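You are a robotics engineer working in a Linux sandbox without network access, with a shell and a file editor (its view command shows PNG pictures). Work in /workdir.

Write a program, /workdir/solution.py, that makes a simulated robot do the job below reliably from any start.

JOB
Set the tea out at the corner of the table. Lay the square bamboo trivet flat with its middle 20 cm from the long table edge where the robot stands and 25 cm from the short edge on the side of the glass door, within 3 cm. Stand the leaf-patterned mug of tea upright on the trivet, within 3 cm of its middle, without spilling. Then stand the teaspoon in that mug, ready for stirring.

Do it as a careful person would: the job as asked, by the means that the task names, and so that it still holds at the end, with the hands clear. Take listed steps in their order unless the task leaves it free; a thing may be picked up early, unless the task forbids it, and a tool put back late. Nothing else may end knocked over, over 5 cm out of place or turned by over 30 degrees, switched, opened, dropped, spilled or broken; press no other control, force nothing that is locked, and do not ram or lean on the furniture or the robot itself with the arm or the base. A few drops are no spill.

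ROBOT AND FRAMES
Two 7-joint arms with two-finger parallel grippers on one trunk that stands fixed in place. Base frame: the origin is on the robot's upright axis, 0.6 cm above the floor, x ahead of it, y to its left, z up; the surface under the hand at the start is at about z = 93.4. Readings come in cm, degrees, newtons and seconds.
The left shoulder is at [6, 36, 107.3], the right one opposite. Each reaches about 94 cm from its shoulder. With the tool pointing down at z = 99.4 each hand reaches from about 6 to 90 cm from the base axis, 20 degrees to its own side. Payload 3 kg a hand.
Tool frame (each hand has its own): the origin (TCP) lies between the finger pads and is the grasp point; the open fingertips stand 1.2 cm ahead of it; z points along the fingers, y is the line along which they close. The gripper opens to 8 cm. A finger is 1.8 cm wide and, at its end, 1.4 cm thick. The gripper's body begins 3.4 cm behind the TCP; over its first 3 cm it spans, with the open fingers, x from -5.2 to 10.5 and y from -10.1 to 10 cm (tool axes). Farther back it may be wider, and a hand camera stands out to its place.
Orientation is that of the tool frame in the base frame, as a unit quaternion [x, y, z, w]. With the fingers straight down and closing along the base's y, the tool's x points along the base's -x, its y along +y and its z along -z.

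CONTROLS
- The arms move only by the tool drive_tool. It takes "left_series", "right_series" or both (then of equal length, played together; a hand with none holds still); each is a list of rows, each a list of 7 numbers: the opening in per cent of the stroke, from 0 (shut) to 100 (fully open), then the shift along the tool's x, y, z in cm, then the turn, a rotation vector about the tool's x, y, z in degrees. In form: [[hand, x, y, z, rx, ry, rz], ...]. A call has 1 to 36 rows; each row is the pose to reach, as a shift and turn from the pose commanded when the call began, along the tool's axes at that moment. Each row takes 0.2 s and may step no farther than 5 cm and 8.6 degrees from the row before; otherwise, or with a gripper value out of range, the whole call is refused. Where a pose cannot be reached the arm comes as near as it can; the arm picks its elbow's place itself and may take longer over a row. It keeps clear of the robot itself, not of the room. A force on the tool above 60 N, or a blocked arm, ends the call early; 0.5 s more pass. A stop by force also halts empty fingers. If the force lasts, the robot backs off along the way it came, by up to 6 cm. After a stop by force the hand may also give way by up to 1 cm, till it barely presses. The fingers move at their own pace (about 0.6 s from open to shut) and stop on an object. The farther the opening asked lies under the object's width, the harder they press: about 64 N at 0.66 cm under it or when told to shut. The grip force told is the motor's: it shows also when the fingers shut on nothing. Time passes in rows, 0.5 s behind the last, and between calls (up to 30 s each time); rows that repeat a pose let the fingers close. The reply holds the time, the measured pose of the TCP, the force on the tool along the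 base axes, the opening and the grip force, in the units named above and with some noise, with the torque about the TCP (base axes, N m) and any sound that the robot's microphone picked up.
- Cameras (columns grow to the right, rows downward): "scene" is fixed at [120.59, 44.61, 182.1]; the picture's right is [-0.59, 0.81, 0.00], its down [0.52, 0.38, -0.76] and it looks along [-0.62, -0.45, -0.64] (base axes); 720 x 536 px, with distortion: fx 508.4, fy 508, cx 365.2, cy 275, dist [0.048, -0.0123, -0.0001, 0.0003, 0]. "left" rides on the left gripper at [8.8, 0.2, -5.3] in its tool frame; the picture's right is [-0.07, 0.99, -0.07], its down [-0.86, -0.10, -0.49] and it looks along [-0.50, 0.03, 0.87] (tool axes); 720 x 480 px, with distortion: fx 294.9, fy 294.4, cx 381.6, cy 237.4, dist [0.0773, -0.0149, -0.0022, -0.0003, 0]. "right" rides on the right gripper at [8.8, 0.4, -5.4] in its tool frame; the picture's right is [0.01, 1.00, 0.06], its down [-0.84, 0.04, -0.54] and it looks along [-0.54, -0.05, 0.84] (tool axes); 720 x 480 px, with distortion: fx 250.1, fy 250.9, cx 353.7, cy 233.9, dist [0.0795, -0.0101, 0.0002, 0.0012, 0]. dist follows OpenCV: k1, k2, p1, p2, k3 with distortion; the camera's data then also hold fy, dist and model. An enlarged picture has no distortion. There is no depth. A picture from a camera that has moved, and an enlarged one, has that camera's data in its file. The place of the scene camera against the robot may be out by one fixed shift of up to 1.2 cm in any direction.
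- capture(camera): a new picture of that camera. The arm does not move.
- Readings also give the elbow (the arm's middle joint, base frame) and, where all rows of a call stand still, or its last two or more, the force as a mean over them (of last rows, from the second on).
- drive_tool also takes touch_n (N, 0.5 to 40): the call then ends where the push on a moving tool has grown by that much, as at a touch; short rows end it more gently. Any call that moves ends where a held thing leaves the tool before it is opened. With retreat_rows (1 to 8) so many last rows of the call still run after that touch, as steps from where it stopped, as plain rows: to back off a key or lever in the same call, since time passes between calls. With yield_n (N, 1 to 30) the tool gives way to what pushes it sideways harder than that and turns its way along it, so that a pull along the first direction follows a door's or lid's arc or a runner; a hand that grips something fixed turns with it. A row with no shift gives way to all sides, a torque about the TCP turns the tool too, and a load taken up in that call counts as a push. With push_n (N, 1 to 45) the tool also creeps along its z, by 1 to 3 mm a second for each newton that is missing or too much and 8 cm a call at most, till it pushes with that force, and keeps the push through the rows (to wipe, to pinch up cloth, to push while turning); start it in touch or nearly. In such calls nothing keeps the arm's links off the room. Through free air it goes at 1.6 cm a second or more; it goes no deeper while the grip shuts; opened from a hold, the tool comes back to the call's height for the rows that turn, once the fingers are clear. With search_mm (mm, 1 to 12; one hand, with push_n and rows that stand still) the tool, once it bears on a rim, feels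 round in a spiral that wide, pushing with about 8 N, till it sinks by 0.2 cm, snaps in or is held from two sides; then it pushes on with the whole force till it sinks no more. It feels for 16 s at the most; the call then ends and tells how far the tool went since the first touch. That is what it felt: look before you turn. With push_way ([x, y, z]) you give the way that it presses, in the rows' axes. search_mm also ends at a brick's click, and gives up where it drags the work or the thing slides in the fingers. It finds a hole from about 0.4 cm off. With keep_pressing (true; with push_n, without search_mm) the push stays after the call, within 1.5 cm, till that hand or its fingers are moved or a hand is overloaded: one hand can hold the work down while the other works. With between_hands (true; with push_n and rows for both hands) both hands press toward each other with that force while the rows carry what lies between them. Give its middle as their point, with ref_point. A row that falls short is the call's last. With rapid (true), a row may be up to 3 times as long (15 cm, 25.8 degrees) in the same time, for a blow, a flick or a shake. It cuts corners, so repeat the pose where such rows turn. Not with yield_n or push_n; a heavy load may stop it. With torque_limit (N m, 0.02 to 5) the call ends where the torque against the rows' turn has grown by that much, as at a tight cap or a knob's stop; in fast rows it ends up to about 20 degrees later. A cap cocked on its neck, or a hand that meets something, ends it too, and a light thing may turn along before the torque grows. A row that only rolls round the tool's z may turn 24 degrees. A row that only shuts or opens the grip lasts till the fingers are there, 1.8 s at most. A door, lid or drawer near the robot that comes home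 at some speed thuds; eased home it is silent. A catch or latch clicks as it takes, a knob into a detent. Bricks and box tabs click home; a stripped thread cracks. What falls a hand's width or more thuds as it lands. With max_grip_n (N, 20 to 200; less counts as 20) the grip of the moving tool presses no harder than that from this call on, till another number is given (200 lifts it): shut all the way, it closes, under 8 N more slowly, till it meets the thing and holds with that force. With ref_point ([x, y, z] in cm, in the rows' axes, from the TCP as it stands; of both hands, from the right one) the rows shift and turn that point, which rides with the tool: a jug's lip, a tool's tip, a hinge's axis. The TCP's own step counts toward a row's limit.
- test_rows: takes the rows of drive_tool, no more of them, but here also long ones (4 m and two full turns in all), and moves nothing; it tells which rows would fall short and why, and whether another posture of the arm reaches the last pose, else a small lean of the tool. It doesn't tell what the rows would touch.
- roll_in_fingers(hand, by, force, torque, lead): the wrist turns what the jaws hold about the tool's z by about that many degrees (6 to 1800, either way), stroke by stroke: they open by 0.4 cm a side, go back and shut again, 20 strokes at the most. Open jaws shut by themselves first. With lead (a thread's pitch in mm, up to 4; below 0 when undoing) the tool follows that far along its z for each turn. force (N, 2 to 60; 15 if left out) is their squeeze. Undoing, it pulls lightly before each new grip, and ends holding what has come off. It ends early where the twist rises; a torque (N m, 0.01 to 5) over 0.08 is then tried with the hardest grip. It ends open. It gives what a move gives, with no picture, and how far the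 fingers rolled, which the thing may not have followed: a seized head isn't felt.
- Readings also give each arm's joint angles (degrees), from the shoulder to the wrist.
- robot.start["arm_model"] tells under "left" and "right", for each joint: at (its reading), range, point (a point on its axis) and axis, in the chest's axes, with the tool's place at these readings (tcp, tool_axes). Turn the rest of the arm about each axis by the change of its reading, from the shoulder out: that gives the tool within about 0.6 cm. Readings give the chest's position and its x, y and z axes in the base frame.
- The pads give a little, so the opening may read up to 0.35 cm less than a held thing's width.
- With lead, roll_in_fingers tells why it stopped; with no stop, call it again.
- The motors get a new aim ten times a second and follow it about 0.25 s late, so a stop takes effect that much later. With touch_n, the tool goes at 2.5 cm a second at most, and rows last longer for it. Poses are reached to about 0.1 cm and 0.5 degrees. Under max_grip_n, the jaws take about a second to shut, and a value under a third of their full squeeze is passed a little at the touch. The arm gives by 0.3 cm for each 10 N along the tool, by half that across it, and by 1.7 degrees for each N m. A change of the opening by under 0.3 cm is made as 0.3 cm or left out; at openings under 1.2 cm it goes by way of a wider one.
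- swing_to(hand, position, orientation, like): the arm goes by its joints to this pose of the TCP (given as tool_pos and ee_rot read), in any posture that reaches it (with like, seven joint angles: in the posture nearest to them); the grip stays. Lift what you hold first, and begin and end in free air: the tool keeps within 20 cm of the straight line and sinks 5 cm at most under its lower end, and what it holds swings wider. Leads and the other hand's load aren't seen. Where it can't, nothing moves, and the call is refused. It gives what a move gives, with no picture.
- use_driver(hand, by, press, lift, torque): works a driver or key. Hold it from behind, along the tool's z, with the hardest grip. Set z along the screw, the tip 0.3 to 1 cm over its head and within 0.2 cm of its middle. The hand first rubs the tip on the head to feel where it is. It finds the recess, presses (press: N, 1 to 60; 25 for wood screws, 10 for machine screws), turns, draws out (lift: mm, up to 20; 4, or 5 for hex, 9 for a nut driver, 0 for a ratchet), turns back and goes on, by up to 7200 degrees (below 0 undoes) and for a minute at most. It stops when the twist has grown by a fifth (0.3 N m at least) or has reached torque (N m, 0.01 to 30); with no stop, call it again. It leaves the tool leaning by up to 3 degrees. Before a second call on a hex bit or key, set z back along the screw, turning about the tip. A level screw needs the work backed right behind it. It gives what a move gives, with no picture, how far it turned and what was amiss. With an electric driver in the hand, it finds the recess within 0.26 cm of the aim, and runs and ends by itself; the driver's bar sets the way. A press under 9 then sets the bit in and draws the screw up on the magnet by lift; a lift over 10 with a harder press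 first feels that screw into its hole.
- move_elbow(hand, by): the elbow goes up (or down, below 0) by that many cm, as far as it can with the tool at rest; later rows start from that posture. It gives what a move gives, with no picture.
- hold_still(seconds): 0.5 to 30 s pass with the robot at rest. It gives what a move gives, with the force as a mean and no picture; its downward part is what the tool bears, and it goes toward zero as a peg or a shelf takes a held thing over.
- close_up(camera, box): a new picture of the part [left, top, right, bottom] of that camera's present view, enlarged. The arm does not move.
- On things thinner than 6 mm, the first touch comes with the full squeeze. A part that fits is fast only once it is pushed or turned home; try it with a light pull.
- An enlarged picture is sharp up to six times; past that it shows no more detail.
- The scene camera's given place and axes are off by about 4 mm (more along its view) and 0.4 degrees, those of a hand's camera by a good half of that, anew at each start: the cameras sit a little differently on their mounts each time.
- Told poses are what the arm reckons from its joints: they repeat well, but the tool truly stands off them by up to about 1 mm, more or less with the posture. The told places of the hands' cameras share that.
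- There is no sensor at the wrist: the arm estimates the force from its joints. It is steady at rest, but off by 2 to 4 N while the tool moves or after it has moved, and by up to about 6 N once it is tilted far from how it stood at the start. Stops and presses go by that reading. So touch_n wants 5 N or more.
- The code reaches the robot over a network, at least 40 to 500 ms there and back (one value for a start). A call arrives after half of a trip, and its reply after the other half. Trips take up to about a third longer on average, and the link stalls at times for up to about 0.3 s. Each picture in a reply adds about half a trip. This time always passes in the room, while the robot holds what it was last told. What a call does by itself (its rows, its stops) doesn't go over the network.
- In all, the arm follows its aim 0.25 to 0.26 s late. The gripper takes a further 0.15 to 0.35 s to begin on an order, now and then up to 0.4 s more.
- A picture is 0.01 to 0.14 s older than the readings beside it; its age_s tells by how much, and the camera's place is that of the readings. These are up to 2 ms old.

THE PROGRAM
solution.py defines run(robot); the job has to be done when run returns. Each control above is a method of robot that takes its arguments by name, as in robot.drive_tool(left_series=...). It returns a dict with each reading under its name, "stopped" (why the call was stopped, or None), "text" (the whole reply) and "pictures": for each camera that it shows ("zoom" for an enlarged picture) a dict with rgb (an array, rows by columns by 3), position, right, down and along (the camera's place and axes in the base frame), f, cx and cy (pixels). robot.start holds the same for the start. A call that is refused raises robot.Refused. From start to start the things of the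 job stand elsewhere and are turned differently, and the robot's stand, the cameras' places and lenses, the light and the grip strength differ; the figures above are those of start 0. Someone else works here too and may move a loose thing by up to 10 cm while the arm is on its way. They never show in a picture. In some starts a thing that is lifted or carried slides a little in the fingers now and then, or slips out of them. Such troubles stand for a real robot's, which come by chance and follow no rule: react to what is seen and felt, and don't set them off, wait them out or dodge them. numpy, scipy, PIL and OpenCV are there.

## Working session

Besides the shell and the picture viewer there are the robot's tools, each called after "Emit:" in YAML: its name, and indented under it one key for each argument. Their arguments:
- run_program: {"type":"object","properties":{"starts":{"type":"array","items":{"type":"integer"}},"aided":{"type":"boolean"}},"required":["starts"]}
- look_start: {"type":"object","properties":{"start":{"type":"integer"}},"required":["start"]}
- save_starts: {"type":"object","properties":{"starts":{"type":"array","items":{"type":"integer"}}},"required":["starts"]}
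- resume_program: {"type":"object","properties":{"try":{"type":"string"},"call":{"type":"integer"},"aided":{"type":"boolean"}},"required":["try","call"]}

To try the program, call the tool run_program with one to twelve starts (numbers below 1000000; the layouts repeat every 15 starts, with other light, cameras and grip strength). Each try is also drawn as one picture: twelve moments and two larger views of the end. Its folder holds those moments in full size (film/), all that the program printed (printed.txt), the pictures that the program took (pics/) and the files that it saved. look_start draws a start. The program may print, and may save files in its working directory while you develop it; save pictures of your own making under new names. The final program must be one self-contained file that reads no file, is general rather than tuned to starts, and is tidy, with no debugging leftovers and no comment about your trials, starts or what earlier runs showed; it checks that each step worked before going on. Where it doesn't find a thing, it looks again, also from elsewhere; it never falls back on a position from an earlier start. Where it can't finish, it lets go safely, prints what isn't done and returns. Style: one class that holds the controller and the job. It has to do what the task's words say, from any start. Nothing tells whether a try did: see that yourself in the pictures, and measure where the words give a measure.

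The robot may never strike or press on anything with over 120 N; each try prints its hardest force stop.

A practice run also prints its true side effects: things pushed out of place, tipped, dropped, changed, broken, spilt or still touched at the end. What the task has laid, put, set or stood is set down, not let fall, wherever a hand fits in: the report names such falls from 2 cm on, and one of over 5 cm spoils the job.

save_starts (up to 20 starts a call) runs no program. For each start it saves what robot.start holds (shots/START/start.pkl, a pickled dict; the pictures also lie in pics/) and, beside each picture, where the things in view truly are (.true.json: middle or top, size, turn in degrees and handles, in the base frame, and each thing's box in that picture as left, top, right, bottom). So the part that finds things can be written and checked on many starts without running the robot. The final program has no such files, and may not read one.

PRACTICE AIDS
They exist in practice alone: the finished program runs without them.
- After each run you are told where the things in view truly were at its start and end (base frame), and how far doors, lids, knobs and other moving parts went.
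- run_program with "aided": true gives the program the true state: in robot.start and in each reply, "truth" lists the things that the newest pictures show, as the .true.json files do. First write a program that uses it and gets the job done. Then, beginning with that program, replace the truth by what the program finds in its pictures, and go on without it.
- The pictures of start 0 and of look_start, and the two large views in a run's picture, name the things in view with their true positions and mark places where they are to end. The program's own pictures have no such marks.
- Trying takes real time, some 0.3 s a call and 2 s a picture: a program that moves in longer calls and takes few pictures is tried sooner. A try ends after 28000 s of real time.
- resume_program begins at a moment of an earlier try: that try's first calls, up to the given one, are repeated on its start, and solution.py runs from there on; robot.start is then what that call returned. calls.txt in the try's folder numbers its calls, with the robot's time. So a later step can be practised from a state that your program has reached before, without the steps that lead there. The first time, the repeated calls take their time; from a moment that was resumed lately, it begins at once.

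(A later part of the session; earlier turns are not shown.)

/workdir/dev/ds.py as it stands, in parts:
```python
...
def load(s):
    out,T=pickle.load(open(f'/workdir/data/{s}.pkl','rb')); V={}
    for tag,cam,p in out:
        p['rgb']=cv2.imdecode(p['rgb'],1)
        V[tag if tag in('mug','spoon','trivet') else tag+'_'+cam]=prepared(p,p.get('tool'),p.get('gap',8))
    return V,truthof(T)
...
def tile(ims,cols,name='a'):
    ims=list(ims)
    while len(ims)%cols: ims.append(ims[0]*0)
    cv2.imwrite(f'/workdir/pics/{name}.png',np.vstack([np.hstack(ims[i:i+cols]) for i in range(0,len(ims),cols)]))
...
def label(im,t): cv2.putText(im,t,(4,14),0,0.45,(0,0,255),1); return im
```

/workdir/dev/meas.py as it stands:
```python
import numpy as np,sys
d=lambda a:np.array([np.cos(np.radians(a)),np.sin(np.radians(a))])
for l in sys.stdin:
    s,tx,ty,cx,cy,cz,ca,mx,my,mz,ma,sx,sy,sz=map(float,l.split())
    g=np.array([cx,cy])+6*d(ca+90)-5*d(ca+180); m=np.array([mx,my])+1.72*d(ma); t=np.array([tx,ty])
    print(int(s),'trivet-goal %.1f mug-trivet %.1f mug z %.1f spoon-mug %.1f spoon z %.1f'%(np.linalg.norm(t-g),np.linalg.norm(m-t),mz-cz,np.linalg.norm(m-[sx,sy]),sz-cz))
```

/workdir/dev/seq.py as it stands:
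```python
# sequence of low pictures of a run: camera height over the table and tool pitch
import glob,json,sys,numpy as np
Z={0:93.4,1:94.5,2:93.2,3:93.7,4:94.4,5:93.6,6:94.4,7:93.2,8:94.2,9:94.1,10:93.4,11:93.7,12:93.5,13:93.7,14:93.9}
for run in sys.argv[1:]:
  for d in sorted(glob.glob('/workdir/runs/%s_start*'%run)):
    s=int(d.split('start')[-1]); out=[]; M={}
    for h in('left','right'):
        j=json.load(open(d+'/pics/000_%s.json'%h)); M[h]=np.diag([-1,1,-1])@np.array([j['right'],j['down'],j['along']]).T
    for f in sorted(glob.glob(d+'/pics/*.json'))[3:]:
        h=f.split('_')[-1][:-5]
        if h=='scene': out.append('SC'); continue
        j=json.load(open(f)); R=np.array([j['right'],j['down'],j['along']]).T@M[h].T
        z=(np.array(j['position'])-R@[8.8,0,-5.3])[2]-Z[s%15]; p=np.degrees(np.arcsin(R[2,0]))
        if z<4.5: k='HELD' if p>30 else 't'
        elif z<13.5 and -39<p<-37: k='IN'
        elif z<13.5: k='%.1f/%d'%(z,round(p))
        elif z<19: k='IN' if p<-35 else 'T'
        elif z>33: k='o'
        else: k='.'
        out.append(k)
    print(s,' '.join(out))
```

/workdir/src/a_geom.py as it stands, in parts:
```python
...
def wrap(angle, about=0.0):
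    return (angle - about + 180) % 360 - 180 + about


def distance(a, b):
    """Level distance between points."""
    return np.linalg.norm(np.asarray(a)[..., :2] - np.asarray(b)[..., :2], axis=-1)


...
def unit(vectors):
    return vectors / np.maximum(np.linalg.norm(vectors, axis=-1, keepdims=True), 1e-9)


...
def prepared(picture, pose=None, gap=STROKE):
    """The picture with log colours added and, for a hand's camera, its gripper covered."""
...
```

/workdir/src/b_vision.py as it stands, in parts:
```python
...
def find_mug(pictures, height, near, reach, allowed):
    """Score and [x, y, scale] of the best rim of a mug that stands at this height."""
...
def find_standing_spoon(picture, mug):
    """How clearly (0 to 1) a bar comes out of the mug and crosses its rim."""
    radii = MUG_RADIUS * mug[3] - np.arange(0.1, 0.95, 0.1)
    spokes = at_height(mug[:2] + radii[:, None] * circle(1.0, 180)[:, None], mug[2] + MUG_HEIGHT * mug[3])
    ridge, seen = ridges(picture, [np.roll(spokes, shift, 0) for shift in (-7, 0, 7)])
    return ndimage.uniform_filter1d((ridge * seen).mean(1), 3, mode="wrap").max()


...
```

Emit:
run_program:
  starts: [720000,720016,720034,720052,720068,720084,720100,720116,720132,720148,720164,720168]
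  aided: false

```text
start 720000: the program ran to its end; ended at 282 s after 156 calls; force stops 0; side effects: none; picture: runs/034_start720000/film.png
truly, at the start (base frame, cm): bamboo trivet middle [37.4, 38.7, 93.8], turned -72.0 degrees; table's near right corner top [35.4, -18.7, 93.4], turned -89.0 degrees; leaf-patterned mug middle [92.3, -36.8, 98.4], turned -95.0 degrees; bamboo trivet top [37.4, 38.7, 94.1], turned -70.0 degrees; teaspoon middle [65.8, 3.9, 94.1], turned 149.0 degrees; leaf mug top [92.2, -38.4, 94.0], turned -95.0 degrees; paper napkin middle [69.0, 23.4, 93.5], its own corners [[58.0, 30.8, 93.6], [56.8, 18.3, 93.5], [79.9, 16.0, 93.4], [81.1, 28.4, 93.4]], 100% lying open
truly, at the end (base frame, cm): bamboo trivet middle [41.5, -24.2, 93.8], turned -74.0 degrees; table's near right corner top [35.4, -18.7, 93.4], turned -89.0 degrees; leaf-patterned mug middle [42.4, -22.8, 99.2], turned -106.0 degrees; bamboo trivet top [41.5, -24.2, 94.1], turned -72.0 degrees; teaspoon middle [42.6, -24.5, 100.6], turned 143.0 degrees; leaf mug top [41.9, -24.4, 94.8], turned -106.0 degrees
truly, parts that move: near cable flap turns from 0 (shut) to 100 (open) degrees: -0 at the start, -0 to -0 on the way, -0 at the end; far cable flap turns from 0 (shut) to 100 (open) degrees: -0 at the start, -0 to -0 on the way, -0 at the end

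start 720016: the program ran to its end; ended at 279 s after 167 calls; force stops 0; side effects: none; picture: runs/034_start720016/film.png
truly, at the start (base frame, cm): bamboo trivet middle [54.9, 15.9, 94.9], turned 36.0 degrees; table's near right corner top [36.4, -2.1, 94.5], turned -93.0 degrees; leaf-patterned mug middle [76.3, -18.0, 99.5], turned -80.0 degrees; bamboo trivet top [54.9, 15.9, 95.2], turned 38.0 degrees; teaspoon middle [76.2, 4.3, 95.2], turned -147.0 degrees; leaf mug top [76.6, -19.6, 95.1], turned -80.0 degrees; paper napkin middle [72.7, 37.6, 94.5], its own corners [[62.3, 45.7, 94.6], [60.3, 33.4, 94.5], [83.1, 29.5, 94.5], [85.2, 41.9, 94.5]], 100% lying open
truly, at the end (base frame, cm): bamboo trivet middle [42.1, -7.0, 94.9], turned 36.0 degrees; table's near right corner top [36.4, -2.1, 94.5], turned -93.0 degrees; leaf-patterned mug middle [41.7, -5.4, 100.3], turned -80.0 degrees; bamboo trivet top [42.1, -7.0, 95.2], turned 38.0 degrees; teaspoon middle [42.6, -6.8, 101.7], turned -150.0 degrees; leaf mug top [42.0, -7.0, 95.9], turned -80.0 degrees

start 720034: the program ran to its end; ended at 426 s after 190 calls; force stops 0; side effects: none; picture: runs/034_start720034/film.png
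truly, at the start (base frame, cm): bamboo trivet middle [46.0, 8.6, 94.8], turned -84.0 degrees; table's near right corner top [36.7, -3.5, 94.4], turned -90.0 degrees; leaf-patterned mug middle [78.7, -8.7, 99.4], turned -77.0 degrees; bamboo trivet top [46.0, 8.6, 95.2], turned -82.0 degrees; teaspoon middle [58.9, -7.7, 95.1], turned -24.0 degrees; leaf mug top [79.1, -10.3, 95.0], turned -77.0 degrees; paper napkin middle [70.9, 38.0, 94.5], its own corners [[60.1, 45.6, 94.6], [58.7, 33.2, 94.5], [81.7, 30.5, 94.5], [83.2, 42.9, 94.5]], 100% lying open
truly, at the end (base frame, cm): bamboo trivet middle [42.0, -9.0, 94.8], turned -84.0 degrees; table's near right corner top [36.7, -3.5, 94.4], turned -90.0 degrees; leaf-patterned mug middle [41.6, -7.3, 100.2], turned -79.0 degrees; bamboo trivet top [42.0, -9.0, 95.2], turned -82.0 degrees; teaspoon middle [40.9, -8.7, 101.5], turned 10.0 degrees; leaf mug top [41.9, -8.9, 95.8], turned -79.0 degrees
Not done: standing the spoon in the mug, confirming that all is in place (the spoon was not found).

start 720052: the program ran to its end; ended at 399 s after 218 calls; force stops 0; side effects: none; picture: runs/034_start720052/film.png
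truly, at the start (base frame, cm): bamboo trivet middle [32.1, 42.7, 93.6], turned 177.0 degrees; table's near right corner top [33.5, -22.9, 93.2], turned -89.0 degrees; leaf-patterned mug middle [57.4, -38.4, 98.2], turned -90.0 degrees; bamboo trivet top [32.1, 42.7, 94.0], turned 179.0 degrees; teaspoon middle [28.7, -15.1, 93.9], turned -92.0 degrees; leaf mug top [57.4, -40.1, 93.8], turned -90.0 degrees; paper napkin middle [67.4, 19.0, 93.3], its own corners [[56.5, 26.4, 93.4], [55.2, 14.0, 93.3], [78.2, 11.5, 93.3], [79.6, 23.9, 93.3]], 100% lying open
truly, at the end (base frame, cm): bamboo trivet middle [39.5, -27.6, 93.6], turned 174.0 degrees; table's near right corner top [33.5, -22.9, 93.2], turned -89.0 degrees; leaf-patterned mug middle [39.3, -26.0, 99.0], turned -90.0 degrees; bamboo trivet top [39.5, -27.6, 94.0], turned 176.0 degrees; teaspoon middle [39.8, -26.8, 100.5], turned -70.0 degrees; leaf mug top [39.3, -27.7, 94.6], turned -90.0 degrees

start 720068: the program ran to its end; ended at 224 s after 115 calls; force stops 0; side effects: none; picture: runs/034_start720068/film.png
truly, at the start (base frame, cm): bamboo trivet middle [25.7, 25.4, 94.6], turned 6.0 degrees; table's near right corner top [36.9, -21.5, 94.2], turned -85.0 degrees; leaf-patterned mug middle [73.7, 0.8, 99.2], turned -103.0 degrees; bamboo trivet top [25.7, 25.4, 94.9], turned 8.0 degrees; teaspoon middle [26.9, 6.8, 94.9], turned -57.0 degrees; leaf mug top [73.3, -0.8, 94.8], turned -103.0 degrees; paper napkin middle [67.8, 22.6, 94.3], its own corners [[56.5, 29.3, 94.4], [56.0, 16.8, 94.3], [79.2, 15.9, 94.2], [79.6, 28.4, 94.2]], 100% lying open
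truly, at the end (base frame, cm): bamboo trivet middle [43.4, -26.1, 94.6], turned 5.0 degrees; table's near right corner top [36.9, -21.5, 94.2], turned -85.0 degrees; leaf-patterned mug middle [43.9, -24.6, 100.0], turned -103.0 degrees; teaspoon middle [44.1, -26.2, 101.4], turned -178.0 degrees
truly, parts that move: near cable flap turns from 0 (shut) to 100 (open) degrees: -0 at the start, -0 to -0 on the way, -0 at the end; far cable flap turns from 0 (shut) to 100 (open) degrees: -0 at the start, -0 to -0 on the way, -0 at the end

start 720084: the program ran to its end; ended at 207 s after 111 calls; force stops 0; side effects: none; picture: runs/034_start720084/film.png
truly, at the start (base frame, cm): bamboo trivet middle [39.8, 32.7, 94.5], turned 42.0 degrees; table's near right corner top [36.8, -23.7, 94.1], turned -94.0 degrees; leaf-patterned mug middle [87.7, -34.9, 99.1], turned -103.0 degrees; bamboo trivet top [39.8, 32.7, 94.8], turned 44.0 degrees; teaspoon middle [38.2, 3.5, 94.8], turned -78.0 degrees; paper napkin middle [74.1, 15.1, 94.1], its own corners [[63.9, 23.4, 94.2], [61.5, 11.2, 94.1], [84.3, 6.7, 94.1], [86.7, 19.0, 94.1]], 100% lying open
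truly, at the end (base frame, cm): bamboo trivet middle [41.7, -29.2, 94.5], turned 42.0 degrees; table's near right corner top [36.8, -23.7, 94.1], turned -94.0 degrees; leaf-patterned mug middle [41.7, -27.7, 99.9], turned -103.0 degrees; bamboo trivet top [41.7, -29.2, 94.8], turned 44.0 degrees; teaspoon middle [40.8, -27.9, 101.7], turned -81.0 degrees; leaf mug top [41.3, -29.4, 95.5], turned -103.0 degrees

start 720100: the program ran to its end; ended at 248 s after 120 calls; force stops 0; side effects: none; picture: runs/034_start720100/film.png
truly, at the start (base frame, cm): bamboo trivet middle [36.1, 44.5, 93.8], turned -93.0 degrees; table's near right corner top [36.8, -21.8, 93.4], turned -94.0 degrees; leaf-patterned mug middle [78.5, -44.5, 98.4], turned -84.0 degrees; bamboo trivet top [36.1, 44.5, 94.1], turned -91.0 degrees; teaspoon middle [28.3, -16.9, 94.1], turned -80.0 degrees; leaf mug top [78.7, -46.2, 94.0], turned -84.0 degrees; paper napkin middle [74.0, 17.0, 93.4], its own corners [[63.8, 25.4, 93.6], [61.4, 13.1, 93.4], [84.2, 8.7, 93.4], [86.6, 20.9, 93.4]], 100% lying open
truly, at the end (base frame, cm): bamboo trivet middle [41.9, -27.3, 93.8], turned -93.0 degrees; table's near right corner top [36.8, -21.8, 93.4], turned -94.0 degrees; leaf-patterned mug middle [41.5, -25.8, 99.2], turned -81.0 degrees; bamboo trivet top [41.9, -27.3, 94.1], turned -91.0 degrees; teaspoon middle [40.8, -28.8, 101.1], turned 59.0 degrees; leaf mug top [41.8, -27.4, 94.8], turned -81.0 degrees

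start 720116: the program ran to its end; ended at 242 s after 111 calls; force stops 0; side effects: none; picture: runs/034_start720116/film.png
truly, at the start (base frame, cm): bamboo trivet middle [33.1, 13.5, 94.1], turned -85.0 degrees; table's near right corner top [40.1, -20.2, 93.7], turned -84.0 degrees; leaf-patterned mug middle [58.5, -17.4, 98.7], turned -102.0 degrees; bamboo trivet top [33.1, 13.5, 94.4], turned -83.0 degrees; teaspoon middle [66.6, -3.1, 94.4], turned -127.0 degrees; leaf mug top [58.1, -19.0, 94.3], turned -102.0 degrees; paper napkin middle [70.3, 24.3, 93.8], its own corners [[58.9, 30.8, 93.9], [58.6, 18.3, 93.8], [81.8, 17.8, 93.7], [82.1, 30.3, 93.7]], 100% lying open
truly, at the end (base frame, cm): bamboo trivet middle [47.0, -24.0, 94.1], turned -85.0 degrees; table's near right corner top [40.1, -20.2, 93.7], turned -84.0 degrees; leaf-patterned mug middle [47.6, -22.5, 99.5], turned -107.0 degrees; teaspoon middle [49.0, -23.7, 101.5], turned -169.0 degrees

start 720132: the program ran to its end; ended at 438 s after 199 calls; force stops 1, the hardest at 60 N; side effects: none; picture: runs/034_start720132/film.png
truly, at the start (base frame, cm): bamboo trivet middle [53.2, 46.8, 93.9], turned 164.0 degrees; table's near right corner top [34.9, -15.5, 93.5], turned -85.0 degrees; leaf-patterned mug middle [80.6, 6.0, 98.5], turned -104.0 degrees; bamboo trivet top [53.2, 46.8, 94.2], turned 166.0 degrees; teaspoon middle [60.9, -4.1, 94.2], turned 119.0 degrees; leaf mug top [80.2, 4.4, 94.1], turned -104.0 degrees; paper napkin middle [66.1, 28.4, 93.5], its own corners [[54.7, 35.1, 93.6], [54.2, 22.7, 93.5], [77.4, 21.7, 93.5], [77.9, 34.2, 93.5]], 100% lying open
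truly, at the end (base frame, cm): bamboo trivet middle [41.5, -20.3, 93.9], turned 174.0 degrees; table's near right corner top [34.9, -15.5, 93.5], turned -85.0 degrees; leaf-patterned mug middle [42.1, -18.9, 99.3], turned -108.0 degrees; teaspoon middle [41.0, -20.8, 100.7], turned 22.0 degrees
truly, parts that move: near cable flap turns from 0 (shut) to 100 (open) degrees: -0 at the start, -0 to -0 on the way, -0 at the end; far cable flap turns from 0 (shut) to 100 (open) degrees: -0 at the start, -0 to -0 on the way, -0 at the end

start 720148: the program ran to its end; ended at 329 s after 206 calls; force stops 0; side effects: none; picture: runs/034_start720148/film.png
truly, at the start (base frame, cm): bamboo trivet middle [39.8, 24.3, 94.1], turned 152.0 degrees; table's near right corner top [41.8, -23.0, 93.7], turned -93.0 degrees; leaf-patterned mug middle [64.7, -26.4, 98.7], turned -93.0 degrees; bamboo trivet top [39.8, 24.3, 94.4], turned 154.0 degrees; teaspoon middle [78.2, -15.8, 94.4], turned -150.0 degrees; leaf mug top [64.6, -28.1, 94.3], turned -93.0 degrees; paper napkin middle [78.6, 16.3, 93.7], its own corners [[68.3, 24.5, 93.8], [66.1, 12.2, 93.7], [88.9, 8.1, 93.7], [91.1, 20.4, 93.7]], 100% lying open
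truly, at the end (base frame, cm): bamboo trivet middle [47.5, -28.4, 94.1], turned 152.0 degrees; table's near right corner top [41.8, -23.0, 93.7], turned -93.0 degrees; leaf-patterned mug middle [48.4, -27.0, 99.5], turned -123.0 degrees; teaspoon middle [49.2, -28.5, 101.5], turned -166.0 degrees

start 720164: the program ran to its end; ended at 209 s after 108 calls; force stops 0; side effects: none; picture: runs/034_start720164/film.png
truly, at the start (base frame, cm): bamboo trivet middle [52.8, 39.5, 94.3], turned 115.0 degrees; table's near right corner top [36.4, -20.7, 93.9], turned -96.0 degrees; leaf-patterned mug middle [71.3, -37.7, 98.9], turned -81.0 degrees; bamboo trivet top [52.8, 39.5, 94.7], turned 117.0 degrees; teaspoon middle [60.6, -8.9, 94.6], turned -4.0 degrees; leaf mug top [71.5, -39.4, 94.5], turned -81.0 degrees; paper napkin middle [75.1, 16.7, 94.0], its own corners [[65.2, 25.4, 94.1], [62.4, 13.3, 94.0], [85.0, 8.0, 94.0], [87.8, 20.2, 94.0]], 100% lying open
truly, at the end (base frame, cm): bamboo trivet middle [42.3, -26.0, 94.3], turned 115.0 degrees; table's near right corner top [36.4, -20.7, 93.9], turned -96.0 degrees; leaf-patterned mug middle [42.3, -24.7, 99.7], turned -85.0 degrees; bamboo trivet top [42.3, -26.0, 94.7], turned 117.0 degrees; teaspoon middle [42.1, -25.9, 101.1], turned -43.0 degrees; leaf mug top [42.5, -26.3, 95.3], turned -85.0 degrees

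start 720168: the program ran to its end; ended at 207 s after 117 calls; force stops 0; side effects: none; picture: runs/034_start720168/film.png
truly, at the start (base frame, cm): bamboo trivet middle [37.3, 24.9, 94.1], turned -81.0 degrees; table's near right corner top [41.5, -11.2, 93.7], turned -95.0 degrees; leaf-patterned mug middle [68.6, -22.4, 98.7], turned -96.0 degrees; bamboo trivet top [37.3, 24.9, 94.4], turned -79.0 degrees; teaspoon middle [80.6, -4.4, 94.4], turned 150.0 degrees; paper napkin middle [79.4, 27.0, 93.7], its own corners [[69.3, 35.5, 93.9], [66.7, 23.3, 93.7], [89.4, 18.5, 93.7], [92.0, 30.8, 93.7]], 100% lying open
truly, at the end (base frame, cm): bamboo trivet middle [46.9, -16.7, 94.1], turned -81.0 degrees; table's near right corner top [41.5, -11.2, 93.7], turned -95.0 degrees; leaf-patterned mug middle [47.1, -15.0, 99.5], turned -97.0 degrees; teaspoon middle [47.5, -16.9, 100.9], turned 153.0 degrees
```

```bash
cd /workdir; python3 dev/meas.py <<'E'
720000 41.5 -24.2 35.4 -18.7 93.4 -89 42.4 -22.8 99.2 -106 42.6 -24.5 100.6
720016 42.1 -7.0 36.4 -2.1 94.5 -93 41.7 -5.4 100.3 -80 42.6 -6.8 101.7
720034 42.0 -9.0 36.7 -3.5 94.4 -90 41.6 -7.3 100.2 -79 40.9 -8.7 101.5
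720052 39.5 -27.6 33.5 -22.9 93.2 -89 39.3 -26.0 99.0 -90 39.8 -26.8 100.5
720068 43.4 -26.1 36.9 -21.5 94.2 -85 43.9 -24.6 100.0 -103 44.1 -26.2 101.4
720084 41.7 -29.2 36.8 -23.7 94.1 -94 41.7 -27.7 99.9 -103 40.8 -27.9 101.7
720100 41.9 -27.3 36.8 -21.8 93.4 -94 41.5 -25.8 99.2 -81 40.8 -28.8 101.1
720116 47.0 -24.0 40.1 -20.2 93.7 -84 47.6 -22.5 99.5 -107 49.0 -23.7 101.5
720132 41.5 -20.3 34.9 -15.5 93.5 -85 42.1 -18.9 99.3 -108 41.0 -20.8 100.7
720148 47.5 -28.4 41.8 -23.0 93.7 -93 48.4 -27.0 99.5 -123 49.2 -28.5 101.5
720164 42.3 -26.0 36.4 -20.7 93.9 -96 42.3 -24.7 99.7 -85 42.1 -25.9 101.1
720168 46.9 -16.7 41.5 -11.2 93.7 -95 47.1 -15.0 99.5 -97 47.5 -16.9 100.9
E
python3 dev/seq.py 034; ls runs/034_start720034/pics/*.png | xargs -n1 basename | tr '\n' ' '; grep -n -A32 "^def ridges" src/b_vision.py; grep -n -A22 "^def find_standing_spoon" src/b_vision.py; cat dev/ds.py
```

```text
720000 trivet-goal 0.6 mug-trivet 0.5 mug z 5.8 spoon-mug 0.7 spoon z 7.2
720016 trivet-goal 0.4 mug-trivet 0.1 mug z 5.8 spoon-mug 0.7 spoon z 7.2
720034 trivet-goal 0.9 mug-trivet 0.1 mug z 5.8 spoon-mug 1.1 spoon z 7.1
720052 trivet-goal 0.2 mug-trivet 0.2 mug z 5.8 spoon-mug 1.0 spoon z 7.3
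720068 trivet-goal 0.2 mug-trivet 0.2 mug z 5.8 spoon-mug 0.6 spoon z 7.2
720084 trivet-goal 0.7 mug-trivet 0.4 mug z 5.8 spoon-mug 1.6 spoon z 7.6
720100 trivet-goal 0.5 mug-trivet 0.2 mug z 5.8 spoon-mug 1.6 spoon z 7.7
720116 trivet-goal 0.7 mug-trivet 0.2 mug z 5.8 spoon-mug 2.0 spoon z 7.8
720132 trivet-goal 0.4 mug-trivet 0.2 mug z 5.8 spoon-mug 0.6 spoon z 7.2
720148 trivet-goal 0.1 mug-trivet 0.1 mug z 5.8 spoon-mug 1.7 spoon z 7.8
720164 trivet-goal 0.5 mug-trivet 0.4 mug z 5.8 spoon-mug 0.6 spoon z 7.2
720168 trivet-goal 0.1 mug-trivet 0.0 mug z 5.8 spoon-mug 0.6 spoon z 7.2
720000 o o o o . . 10.3/0 . . T t t t t t . . . . . . . . 9.6/-30 10.0/-30 10.2/-30 10.2/-30 10.2/-30 11.0/-30 . . . 10.5/35 HELD IN . . .
720016 o o o o . T t t t . . . 9.4/0 9.8/0 9.9/0 10.2/0 10.9/0 . . . . 9.9/0 . . . 10.0/35 . . 10.0/35 HELD . 9.9/35 HELD . . . 9.9/0 . . 10.0/35 HELD IN . . .
720034 o o o o . . 10.2/0 . . . T t t t t t . . . 9.2/0 9.5/0 9.9/0 9.9/0 . . 9.1/0 9.6/0 9.8/0 10.2/0 . . 9.2/0 9.6/0 9.7/0 10.8/0 . . . 10.4/35 HELD IN . . . . . o o o o SC o o o o SC . o . o SC
720052 o o o o . . 10.0/0 . . . . 10.0/0 . . . . 10.0/0 . . . 10.0/0 . . . T t t t . . T t t . . T t t . . . . 9.3/0 10.0/0 10.7/0 . . . 10.0/35 HELD IN . . .
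720068 o o o o . . 10.3/0 . . T t t t t t . . . 9.2/0 9.7/0 10.0/0 10.0/0 10.8/0 . . . 10.8/35 HELD IN . . .
720084 o o o o . . 10.1/0 . . T t t t t t . . . 9.6/-10 10.0/-10 10.1/-10 10.4/-10 11.0/-10 . . . 10.4/35 HELD IN . . .
720100 o o o o . . 10.3/0 . . T t t t t t t . . . 9.1/0 9.5/0 9.6/0 9.9/0 10.6/0 . . . 10.7/35 HELD IN . . .
720116 o o o o . . . 9.3/0 9.7/0 9.8/0 . . T t t t t . . . 9.3/0 9.7/0 9.8/0 10.8/0 . . . 10.3/35 HELD IN . . .
720132 o o o o . T t . . . . . . . . 9.6/-10 10.0/-10 10.1/-10 10.3/-10 10.3/-10 11.0/-10 . . . 9.8/35 HELD . 9.8/35 HELD . . 9.7/35 HELD . . 9.8/35 HELD . . 10.2/35 HELD IN . . .
720148 o o o o . T t t t t t . . . 9.3/0 9.8/0 10.7/0 . . . . . . 9.5/0 10.8/0 11.2/0 10.4/0 . . T t t . . . 9.3/0 9.8/0 10.8/0 . . . . 10.0/0 . . . . 10.0/0 . . 10.6/35 HELD . 10.6/35 HELD IN . . .
720164 o o o o . T t t t t t t . . . 9.1/0 9.5/0 9.7/0 10.7/0 . . . 9.8/35 HELD . . 9.9/35 HELD IN . . .
720168 o o o o . T t . . T t t t t . . . 9.3/0 9.6/0 10.3/0 10.7/-1 . . . . 10.2/-14 . . 10.1/35 HELD IN . . .
000_left.png 000_right.png 000_scene.png 002_left.png 004_left.png 007_right.png 009_right.png 019_left.png 023_right.png 031_left.png 043_left.png 045_left.png 047_left.png 053_right.png 058_right.png 061_right.png 065_right.png 069_right.png 072_right.png 076_right.png 078_right.png 082_right.png 086_right.png 089_right.png 091_right.png 094_right.png 101_right.png 105_right.png 109_right.png 111_right.png 114_right.png 117_right.png 124_right.png 127_right.png 132_right.png 134_right.png 136_right.png 139_right.png 147_right.png 149_right.png 153_left.png 158_left.png 164_left.png 169_left.png 178_right.png 180_right.png 184_left.png 187_right.png 191_left.png 193_left.png 195_left.png 197_right.png 199_right.png 201_scene.png 204_left.png 206_left.png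 208_right.png 210_right.png 211_scene.png 214_left.png 216_left.png 218_right.png 220_right.png 221_scene.png 260:def ridges(picture, stripes):
261-    """How clearly (0 to 1) the middle of three stripes of points differs from both others, and if all show."""
262-    (left, on, right), seen = zip(*(sample(picture, stripe) for stripe in stripes))
263-    ridge = np.sqrt(np.maximum(((on - left) * (on - right)).sum(-1), 0))
264-    return ridge / (ridge + 0.15), np.all(seen, 0)
265-
266-
267-def find_handle(pictures, mug):
268-    """Bearing at which a thin loop stands out from the mug's body."""
269-    angles = np.arange(-180, 180, 2)
270-    curves = np.array([handle_curve(mug, angle) for angle in angles])
271-    evidence = np.zeros(len(angles))
272-    for picture in pictures:
273-        across = 0.8 * unit(np.cross(np.gradient(curves, axis=1), curves - picture["position"]))
274-        ridge, seen = ridges(covered(picture, [mug_hull(mug, 0.3)]), [curves - across, curves, curves + across])
275-        evidence += (seen * (ridge - 0.3)).sum(1)
276-    return angles[ndimage.gaussian_filter1d(evidence, 1.5, mode="wrap").argmax()]
277-
278-
279-def find_standing_spoon(picture, mug):
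280-    """How clearly (0 to 1) a bar comes out of the mug and crosses its rim."""
281-    radii = MUG_RADIUS * mug[3] - np.arange(0.1, 0.95, 0.1)
282-    spokes = at_height(mug[:2] + radii[:, None] * circle(1.0, 180)[:, None], mug[2] + MUG_HEIGHT * mug[3])
283-    ridge, seen = ridges(picture, [np.roll(spokes, shift, 0) for shift in (-7, 0, 7)])
284-    return ndimage.uniform_filter1d((ridge * seen).mean(1), 3, mode="wrap").max()
285-
286-
287-def find_sag(before, now, mug, pinch):
288-    """How far a held mug has sunk at the pinch and at its lowest point, or None if it is not recognised.
289-
290-    Both pictures are by the camera of the hand that holds it; in the first the mug still stands.
291-    """
292-    now = {**before, "log": now["log"]}
279:def find_standing_spoon(picture, mug):
280-    """How clearly (0 to 1) a bar comes out of the mug and crosses its rim."""
281-    radii = MUG_RADIUS * mug[3] - np.arange(0.1, 0.95, 0.1)
282-    spokes = at_height(mug[:2] + radii[:, None] * circle(1.0, 180)[:, None], mug[2] + MUG_HEIGHT * mug[3])
283-    ridge, seen = ridges(picture, [np.roll(spokes, shift, 0) for shift in (-7, 0, 7)])
284-    return ndimage.uniform_filter1d((ridge * seen).mean(1), 3, mode="wrap").max()
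285-
286-
287-def find_sag(before, now, mug, pinch):
288-    """How far a held mug has sunk at the pinch and at its lowest point, or None if it is not recognised.
289-
290-    Both pictures are by the camera of the hand that holds it; in the first the mug still stands.
291-    """
292-    now = {**before, "log": now["log"]}
293-    facing = bearing(before["position"][:2] - mug[:2]) + np.arange(-40, 41, 2)
294-    arc = mug[:2] + MUG_RADIUS * mug[3] * direction(facing)
295-    wall = np.array([at_height(arc, mug[2] + z * mug[3]) for z in np.arange(0.6, MUG_HEIGHT - 0.4, 0.14)])
296-    inward = bearing(mug[:2] - pinch[:2])
297-
298-    def moved(points, v):
299-        tilt = Rotation.from_rotvec([*turned(v[1:], inward), 0], degrees=True)
300-        return (points - pinch) @ tilt.as_matrix().T + pinch - [0, 0, v[0]]
301-
import pickle,glob,os,cv2,numpy as np,time,sys
for f in sorted(glob.glob('/workdir/src/[ab]_*.py')): exec(compile(open(f).read(),f,'exec'))
STARTS=sorted(int(os.path.basename(f)[:-4]) for f in glob.glob('/workdir/data/*.pkl'))
def truthof(T):
    m=T['leaf-patterned mug']; co=T["table's near right corner top"]; a=co['yaw']+90
    return dict(z=co['top'][2],mug=np.array(m['centre'][:2])+1.72*direction(m['yaw']),handle=m['yaw']+180,trivet=np.array(T['bamboo trivet']['centre'][:2]),tyaw=T['bamboo trivet']['yaw'],
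      spoon=np.array(T['teaspoon']['centre'][:2]),syaw=T['teaspoon']['yaw'],goal=np.array(co['top'][:2])+6*direction(a)-5*direction(a+90),a=a,napkin=np.array(T['paper napkin']['corners']) if 'paper napkin' in T else None)
def load(s):
    out,T=pickle.load(open(f'/workdir/data/{s}.pkl','rb')); V={}
    for tag,cam,p in out:
        p['rgb']=cv2.imdecode(p['rgb'],1)
        V[tag if tag in('mug','spoon','trivet') else tag+'_'+cam]=prepared(p,p.get('tool'),p.get('gap',8))
    return V,truthof(T)
def show(c,ok=None):
    im=np.clip(np.exp(c)-10,0,255).astype(np.uint8)[...,::-1].copy()
    if ok is not None: im[~ok]=(im[~ok]*.5+[60,0,60]).astype(np.uint8)
    return im
def tile(ims,cols,name='a'):
    ims=list(ims)
    while len(ims)%cols: ims.append(ims[0]*0)
    cv2.imwrite(f'/workdir/pics/{name}.png',np.vstack([np.hstack(ims[i:i+cols]) for i in range(0,len(ims),cols)]))
def runs(pat):
    for d in sorted(glob.glob('/workdir/runs/%s'%pat)):
        if not os.path.exists(d+'/pics.pkl'): continue
        for i,q in enumerate(pickle.load(open(d+'/pics.pkl','rb'))):
            q['name']='%s#%d'%(os.path.basename(d).replace('_start','.'),i); yield q
def pic(q):
    p=dict(q['p']); p['rgb']=cv2.imdecode(p['rgb'],1); return prepared(p,p.get('tool'),p.get('gap',8))
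def label(im,t): cv2.putText(im,t,(4,14),0,0.45,(0,0,255),1); return im
```

View /workdir/runs/034_start720034/film.png

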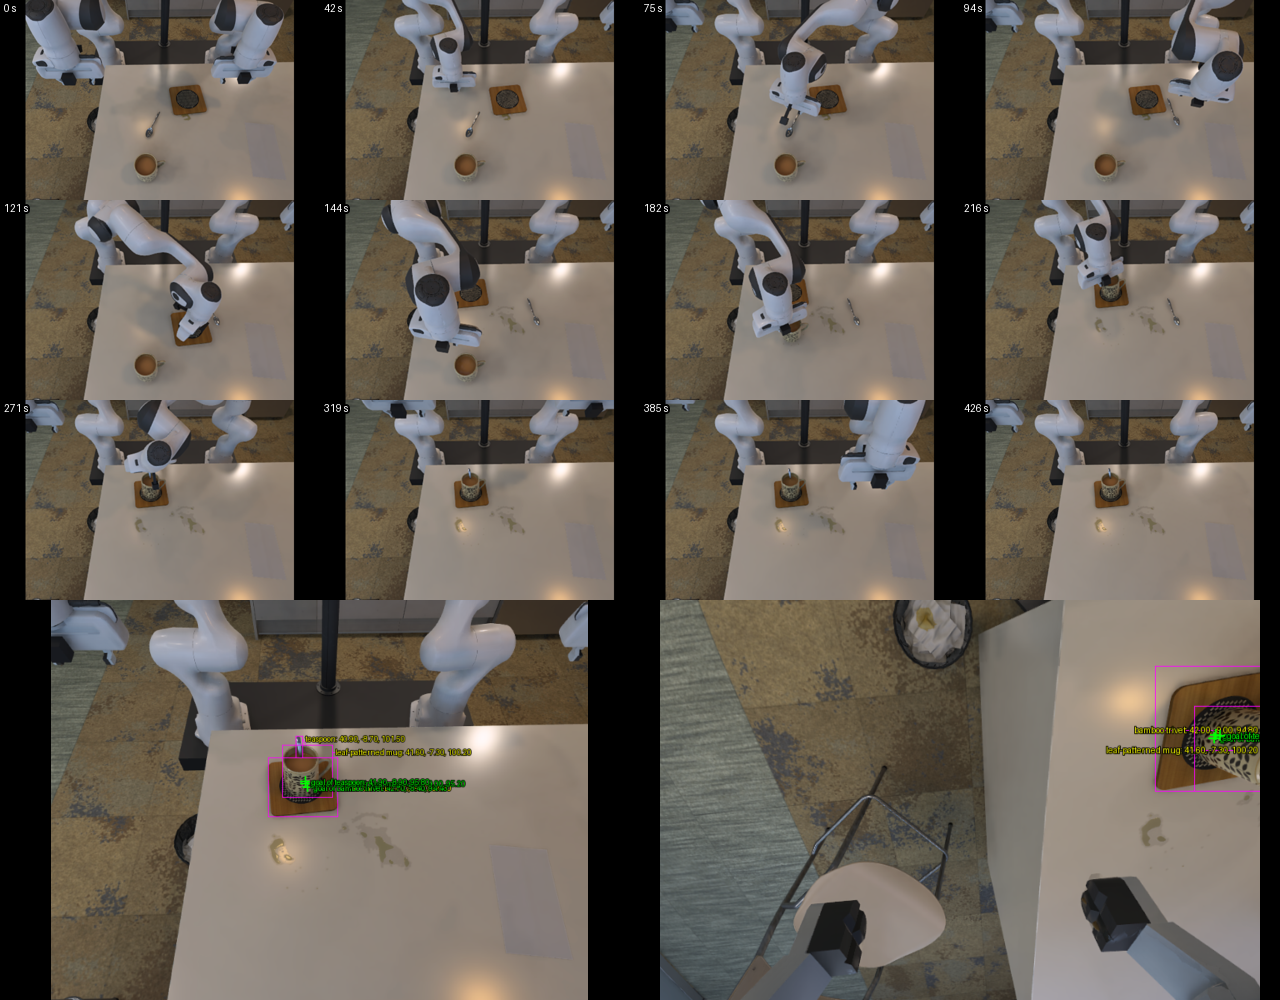

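```bash
cd /workdir; ls runs/034_start720034/film; python3 - <<'E'
import cv2,glob,numpy as np
f=sorted(glob.glob('runs/034_start720034/film/*.png'))
ims=[cv2.resize(cv2.imread(f[i])[150:380,180:460],None,fx=1.5,fy=1.5,interpolation=cv2.INTER_CUBIC) for i in (0,3,4,5,6,11)]
cv2.imwrite('pics/a.png',np.vstack([np.hstack(ims[:3]),np.hstack(ims[3:])]))
ims=[cv2.imread('runs/034_start720034/pics/%s.png'%n)[80:400,180:560] for n in('178_right','180_right','184_left')]
cv2.imwrite('pics/b.png',np.hstack(ims))
E
```

```text
00_0s.png
01_42s.png
02_75s.png
03_94s.png
04_121s.png
05_144s.png
06_182s.png
07_216s.png
08_271s.png
09_319s.png
10_385s.png
11_426s.png
```

View /workdir/pics/a.png

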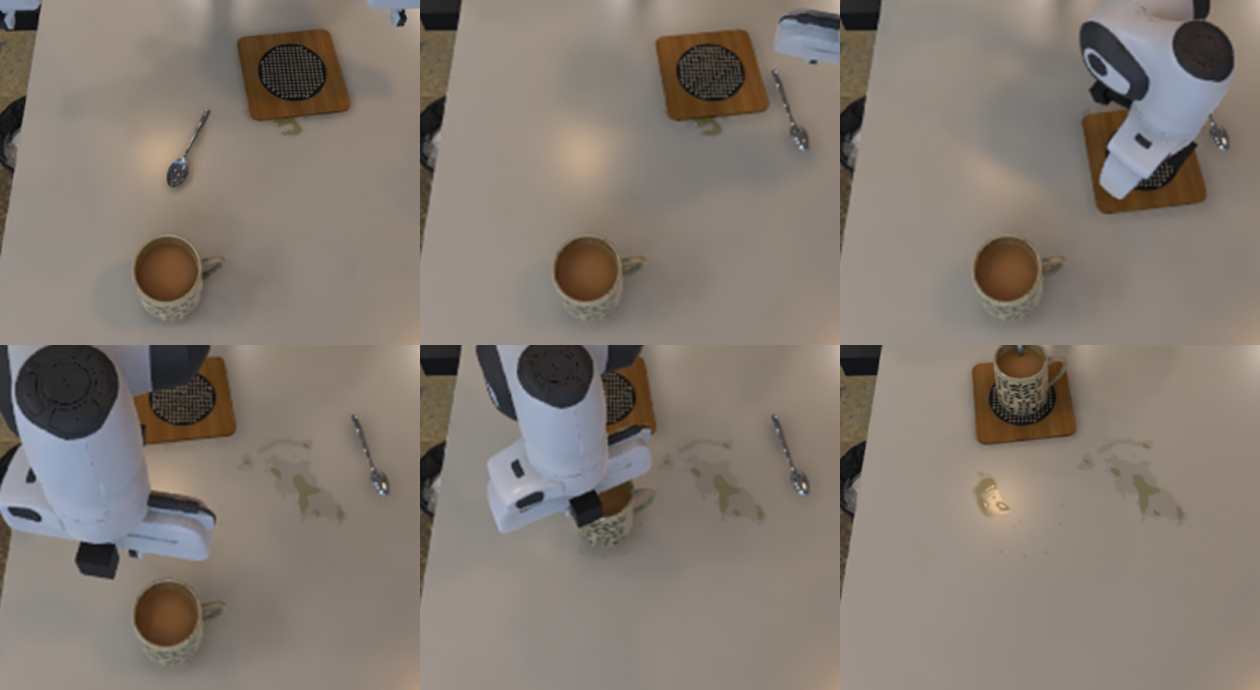

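View /workdir/pics/b.png

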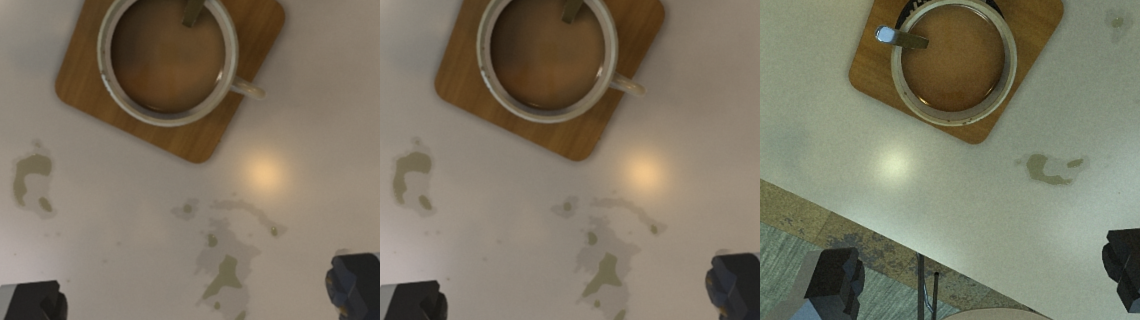

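```bash
cd /workdir; cat > dev/st.py <<'E'
from ds import *
import json
Z={0:93.4,1:94.5,2:93.2,3:93.7,4:94.4,5:93.6,6:94.4,7:93.2,8:94.2,9:94.1,10:93.4,11:93.7,12:93.5,13:93.7,14:93.9}
G={0:(41.5,-23.6),1:(42.1,-7.4),2:(42.8,-2),3:(47,-16.7),4:(42.7,-8.5),5:(40.1,-27.2),6:(40.6,-.1),7:(39.6,-27.8),8:(43.3,-26),9:(42.4,-29.1),10:(42.3,-27.2),11:(46.6,-24.5),12:(41.3,-20),13:(47.5,-28.3),14:(41.9,-26.3)}
def plain(d):
    s=int(d.split('start')[-1]); M={}
    for h in('left','right'):
        j=json.load(open(d+'/pics/000_%s.json'%h)); M[h]=np.diag([-1,1,-1])@np.array([j['right'],j['down'],j['along']]).T
    for f in sorted(f for f in glob.glob(d+'/pics/*.json') if 'true' not in f)[3:]:
        h=f.split('_')[-1][:-5]
        if h not in M: continue
        j=json.load(open(f)); R=np.array([j['right'],j['down'],j['along']]).T@M[h].T
        tcp=np.array(j['position'])-R@[8.8,0,-5.3]; a,b,c=Rotation.from_matrix(R).as_euler('ZYX',degrees=True)
        yield f[:-5],{k:np.array(v) if isinstance(v,list) else v for k,v in j.items()},np.r_[tcp,a,-b,wrap(c-180)]
def get(f,j,pose): return prepared({**j,'rgb':cv2.imread(f+'.png')[...,::-1]},pose,8)
if __name__=='__main__':
  D=[]
  for run in('025','031','032','033','034'):
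    for d in sorted(glob.glob('/workdir/runs/%s_start*'%run)):
        s=int(d.split('start')[-1]); z=Z[s%15]; g=np.array(G[s%15]); inn=False
        for f,j,pose in plain(d):
            if pose[2]-z<19 and pose[4]<-36: inn=True; continue
            v=np.r_[g,z+10]-j['position']
            if pose[2]-z>19 and np.linalg.norm(v)<25.5 and unit(v)@j['along']>0.8:
                p=get(f,j,pose); sc,m=find_mug([p],z+0.8,g,5,lambda q:np.ones(q.shape[:-1],bool))
                if sc>0.6 and distance(m,g)<3:
                    mug=np.r_[m[:2],z+.8,m[2],0]; D.append((f,j,pose,mug,inn,find_standing_spoon(p,mug)))
  pickle.dump(D,open('/workdir/dev/st.pkl','wb'))
  for v in(False,True): print(v,np.sort([d[5] for d in D if d[4]==v]).round(2))
  print([(d[0][-32:],round(float(d[5]),2)) for d in D if d[4] and d[5]<0.68])
E
cd dev; time python3 st.py; cd ..; sed -n 84,112p runs/034_start720034/calls.txt | tr '\n' ';'; cat dev/x_stop.py dev/x_drop.py
```

```text
False [0.32 0.32 0.32 0.33 0.33 0.34 0.34 0.34 0.34 0.35 0.35 0.35 0.35 0.35
 0.35 0.35 0.35 0.35 0.36 0.36 0.36 0.36 0.37 0.37 0.37 0.37 0.37 0.37
 0.37 0.37 0.38 0.38 0.38 0.38 0.38 0.38 0.38 0.38 0.38 0.38 0.39 0.39
 0.39 0.39 0.39 0.39 0.39 0.39 0.39 0.4  0.4  0.4  0.4  0.4  0.4  0.4
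 0.4  0.4  0.4  0.4  0.4  0.4  0.4  0.4  0.4  0.41 0.41 0.41 0.41 0.41
 0.41 0.41 0.41 0.41 0.42 0.42 0.42 0.42 0.43 0.43 0.43 0.44 0.44 0.44
 0.44 0.44 0.44 0.44 0.44 0.44 0.44 0.45 0.45 0.45 0.45 0.45 0.45 0.46
 0.46 0.46 0.46 0.46 0.47 0.47 0.47 0.47 0.47 0.48 0.48 0.48 0.51 0.52]
True [0.45 0.59 0.6  0.61 0.61 0.61 0.62 0.63 0.66 0.67 0.67 0.7  0.71 0.71
 0.71 0.72 0.72 0.72 0.72 0.72 0.72 0.73 0.73 0.73 0.73 0.73 0.73 0.73
 0.74 0.74 0.74 0.74 0.74 0.74 0.74 0.74 0.75 0.75 0.75 0.75 0.75 0.75
 0.76 0.76 0.76 0.76 0.76 0.77 0.77 0.77 0.77 0.77 0.78 0.78 0.78 0.78
 0.78 0.78 0.78 0.79 0.79 0.79 0.79 0.79 0.79 0.79 0.8  0.8  0.8  0.8
 0.8  0.8  0.8  0.81 0.81 0.81 0.81 0.81 0.81 0.81 0.82 0.82 0.82 0.82
 0.82 0.82 0.82 0.82 0.82 0.82 0.82 0.82 0.82 0.82 0.83 0.83 0.83 0.83
 0.83 0.83 0.83 0.83 0.83 0.83 0.83 0.83 0.83 0.83 0.83 0.83 0.84 0.84
 0.84 0.84 0.84 0.84 0.84 0.84 0.84 0.84 0.84 0.84 0.84 0.84 0.84 0.84
 0.84 0.84 0.85 0.85 0.85 0.85 0.85 0.85 0.85 0.85 0.85 0.85 0.85 0.85
 0.85 0.85 0.85 0.85 0.85 0.85 0.85 0.86 0.86 0.86 0.86 0.86 0.86 0.86
 0.86 0.86 0.86 0.86 0.86 0.86 0.86 0.86 0.86 0.87 0.87 0.87 0.87 0.88
 0.89 0.89 0.89]
[('runs/033_start308/pics/241_right', 0.61), ('runs/033_start308/pics/243_right', 0.59), ('runs/033_start308/pics/250_right', 0.62), ('runs/033_start310/pics/199_right', 0.67), ('s/034_start720034/pics/178_right', 0.45), ('s/034_start720034/pics/180_right', 0.66), ('ns/034_start720034/pics/184_left', 0.67), ('ns/034_start720034/pics/191_left', 0.61), ('s/034_start720084/pics/129_right', 0.6), ('s/034_start720148/pics/234_right', 0.61), ('s/034_start720148/pics/236_right', 0.63)]
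84 171.1 s drive_tool;85 171.3 s capture;86 172.9 s drive_tool;87 176.2 s drive_tool;88 178.0 s drive_tool;89 178.2 s capture;90 179.8 s drive_tool;91 180.0 s capture;92 181.6 s drive_tool;93 181.8 s capture;94 184.4 s drive_tool;95 185.7 s drive_tool;96 185.8 s capture;97 187.7 s drive_tool;98 189.1 s drive_tool;99 190.8 s drive_tool;100 192.7 s drive_tool;101 194.4 s drive_tool;102 194.6 s capture;103 195.0 s test_rows;104 196.5 s drive_tool;105 196.7 s capture;106 198.4 s drive_tool;107 201.7 s drive_tool;108 203.4 s drive_tool;109 203.6 s capture;110 205.2 s drive_tool;111 205.4 s capture;112 206.9 s drive_tool;

def run(robot):
    j=TeaSetter(robot); h='right'; j.table=94.46; sp=np.array([58.9,-7.7,-24.])
    ims=[]
    pose=tool_pose(h,sp[:2]+ -8*direction(sp[2]+90),j.table+6.5,sp[2]-90,-42)
    print(j.fly(h,pose))
    p=j.picture(h)
    a,z=np.meshgrid(np.arange(-8.5,8.5,.015),np.arange(3,-1.5,-.015))
    pts=at_height(sp[:2]+a[...,None]*direction(sp[2]),j.table+z)
    px=project(p,pts).reshape(-1,2); box=[*px.min(0).clip(0).astype(int).tolist(),*px.max(0).astype(int).tolist()]; print(box)
    q=prepared(robot.close_up(camera=h,box=box)['pictures']['zoom'])
    im=np.clip(np.exp(sample(q,pts)[0])-10,0,255).astype(np.uint8)[...,::-1].copy()
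    for k in range(-8,9): cv2.line(im,(int((k+8.5)/.015),290),(int((k+8.5)/.015),300),(0,0,255)); cv2.putText(im,str(k),(int((k+8.5)/.015),285),0,.5,(0,0,255))
    for k in(0,1): im[int((3-k)/.015),::6]=(0,0,255)
    cv2.imwrite('side.png',im)
    j.move(h,raised(pose,12))

def run(robot):
    R=_Robot(robot); j=_J[0]=TeaSetter(R)
    for h in HANDS: j.park(h)
    T=_truth(robot.capture(camera='scene')); T.update(_truth(robot.start))
    j.table=T['trivet'][5]; j.trivet=np.r_[T['trivet'][:2],0]
    m=T['mug']; h='right'
    mode={52:'drag8',57:'drop1.7',53:'drop2.5move',58:'drag2.5',68:'drop1.0',76:'dragdeep8',64:'guard'}[int(m[0])]; print(mode)
    j.mug=np.array([m[0],m[1],j.table,1,m[3]+180])
    home=m[:2].copy(); toward=(SHOULDER[h][:2]-home); toward/=np.linalg.norm(toward)
    for k in range(6):
        target=home+toward*(9 if k%2==0 else 1)
        route=np.linspace(j.mug[:2],target,10)
        h,hold,turn=j.plan_carry(route); grip=j.rim_grip(h,*hold)
        if k==0: j.travel(h,raised(grip,8),3.0); j.picture(h)
        poses=j.carrying(grip,route,0); poses[:,2]=grip[2]
        if mode.startswith('drag'):
            up=0.6 if 'deep' in mode else 1.7
            j.move(h,raised(grip,3)); j.feel(h,raised(grip,up)); j.set_fingers(h,0)
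            for p in (poses[-1],poses[0],poses[-1]): j.move(h,raised(p,up),speed=2.5 if '2.5' in mode else 8)
        elif mode=='guard':
            j.move(h,raised(grip,3)); j.feel(h,grip); j.set_fingers(h,0); j.move(h,raised(grip,1),speed=3)
            for p in (poses[-1],poses[0],poses[-1]):
                for _ in range(5):
                    if j.move(h,raised(p,1),speed=2.4,touch_n=[3,4,5][k//2]): break
            j.feel(h,raised(j.aim[h],-1.5))
        else:
            up=float(mode[4:7])
            j.move(h,raised(grip,3)); j.feel(h,grip); j.set_fingers(h,0); j.move(h,raised(grip,up),speed=3)
            if 'move' in mode:
                rows=j.series(h,[raised(p,up) for p in np.linspace(poses[0],poses[-1],8)[1:]])[h+'_series']
                for r in rows[2:]: r[0]=40
                j.state=R.drive_tool(**{h+'_series':rows}); j.aim[h]=j.measured(h)
        j.set_fingers(h,2.6); j.move(h,raised(j.aim[h],3))
        m=R.T['mug']; j.mug=np.array([m[0],m[1],j.table,1,m[3]+180])
        if m[4]>10: break
    j.move(h,raised(j.aim[h],10)); j.picture(h)
real	0m21.336s
user	0m20.400s
sys	0m0.241s
```

```bash
cd /workdir/dev; python3 - <<'E'
from st import *
ims=[]
for f,j,pose in plain('/workdir/runs/034_start720034'):
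    n=int(os.path.basename(f)[:3])
    if 82<=n<=124:
        print(n,pose.round(1))
        if n in(91,94,101,114,117,124): ims.append(label(cv2.resize(cv2.imread(f+'.png'),None,fx=.6,fy=.6,interpolation=cv2.INTER_AREA),str(n)))
tile(ims,3)
E
```

```text
82 [ 7.450e+01 -1.530e+01  1.144e+02  1.692e+02 -4.000e-01  1.000e-01]
86 [ 78.3 -14.2 103.6 169.3  -0.   -0.3]
89 [ 7.830e+01 -1.420e+01  1.039e+02  1.693e+02  1.000e-01  3.000e-01]
91 [ 78.2 -14.3 104.3 169.3   0.    0.2]
94 [ 62.6 -12.6 104.3 169.3  -0.2  -0.3]
101 [  64.7   -8.2  119.3 -154.3    0.     0.2]
105 [ 6.500e+01 -1.240e+01  1.145e+02 -1.544e+02  1.000e-01  2.000e-01]
109 [  65.1  -12.2  103.5 -154.9   -0.2   -0.6]
111 [ 6.510e+01 -1.230e+01  1.040e+02 -1.549e+02 -1.000e-01  2.000e-01]
114 [ 6.510e+01 -1.220e+01  1.042e+02 -1.549e+02 -1.000e-01  2.000e-01]
117 [ 5.720e+01 -1.240e+01  1.046e+02 -1.544e+02 -0.000e+00 -1.000e-01]
124 [  58.9   -7.   119.  -151.4    9.6    0. ]
```

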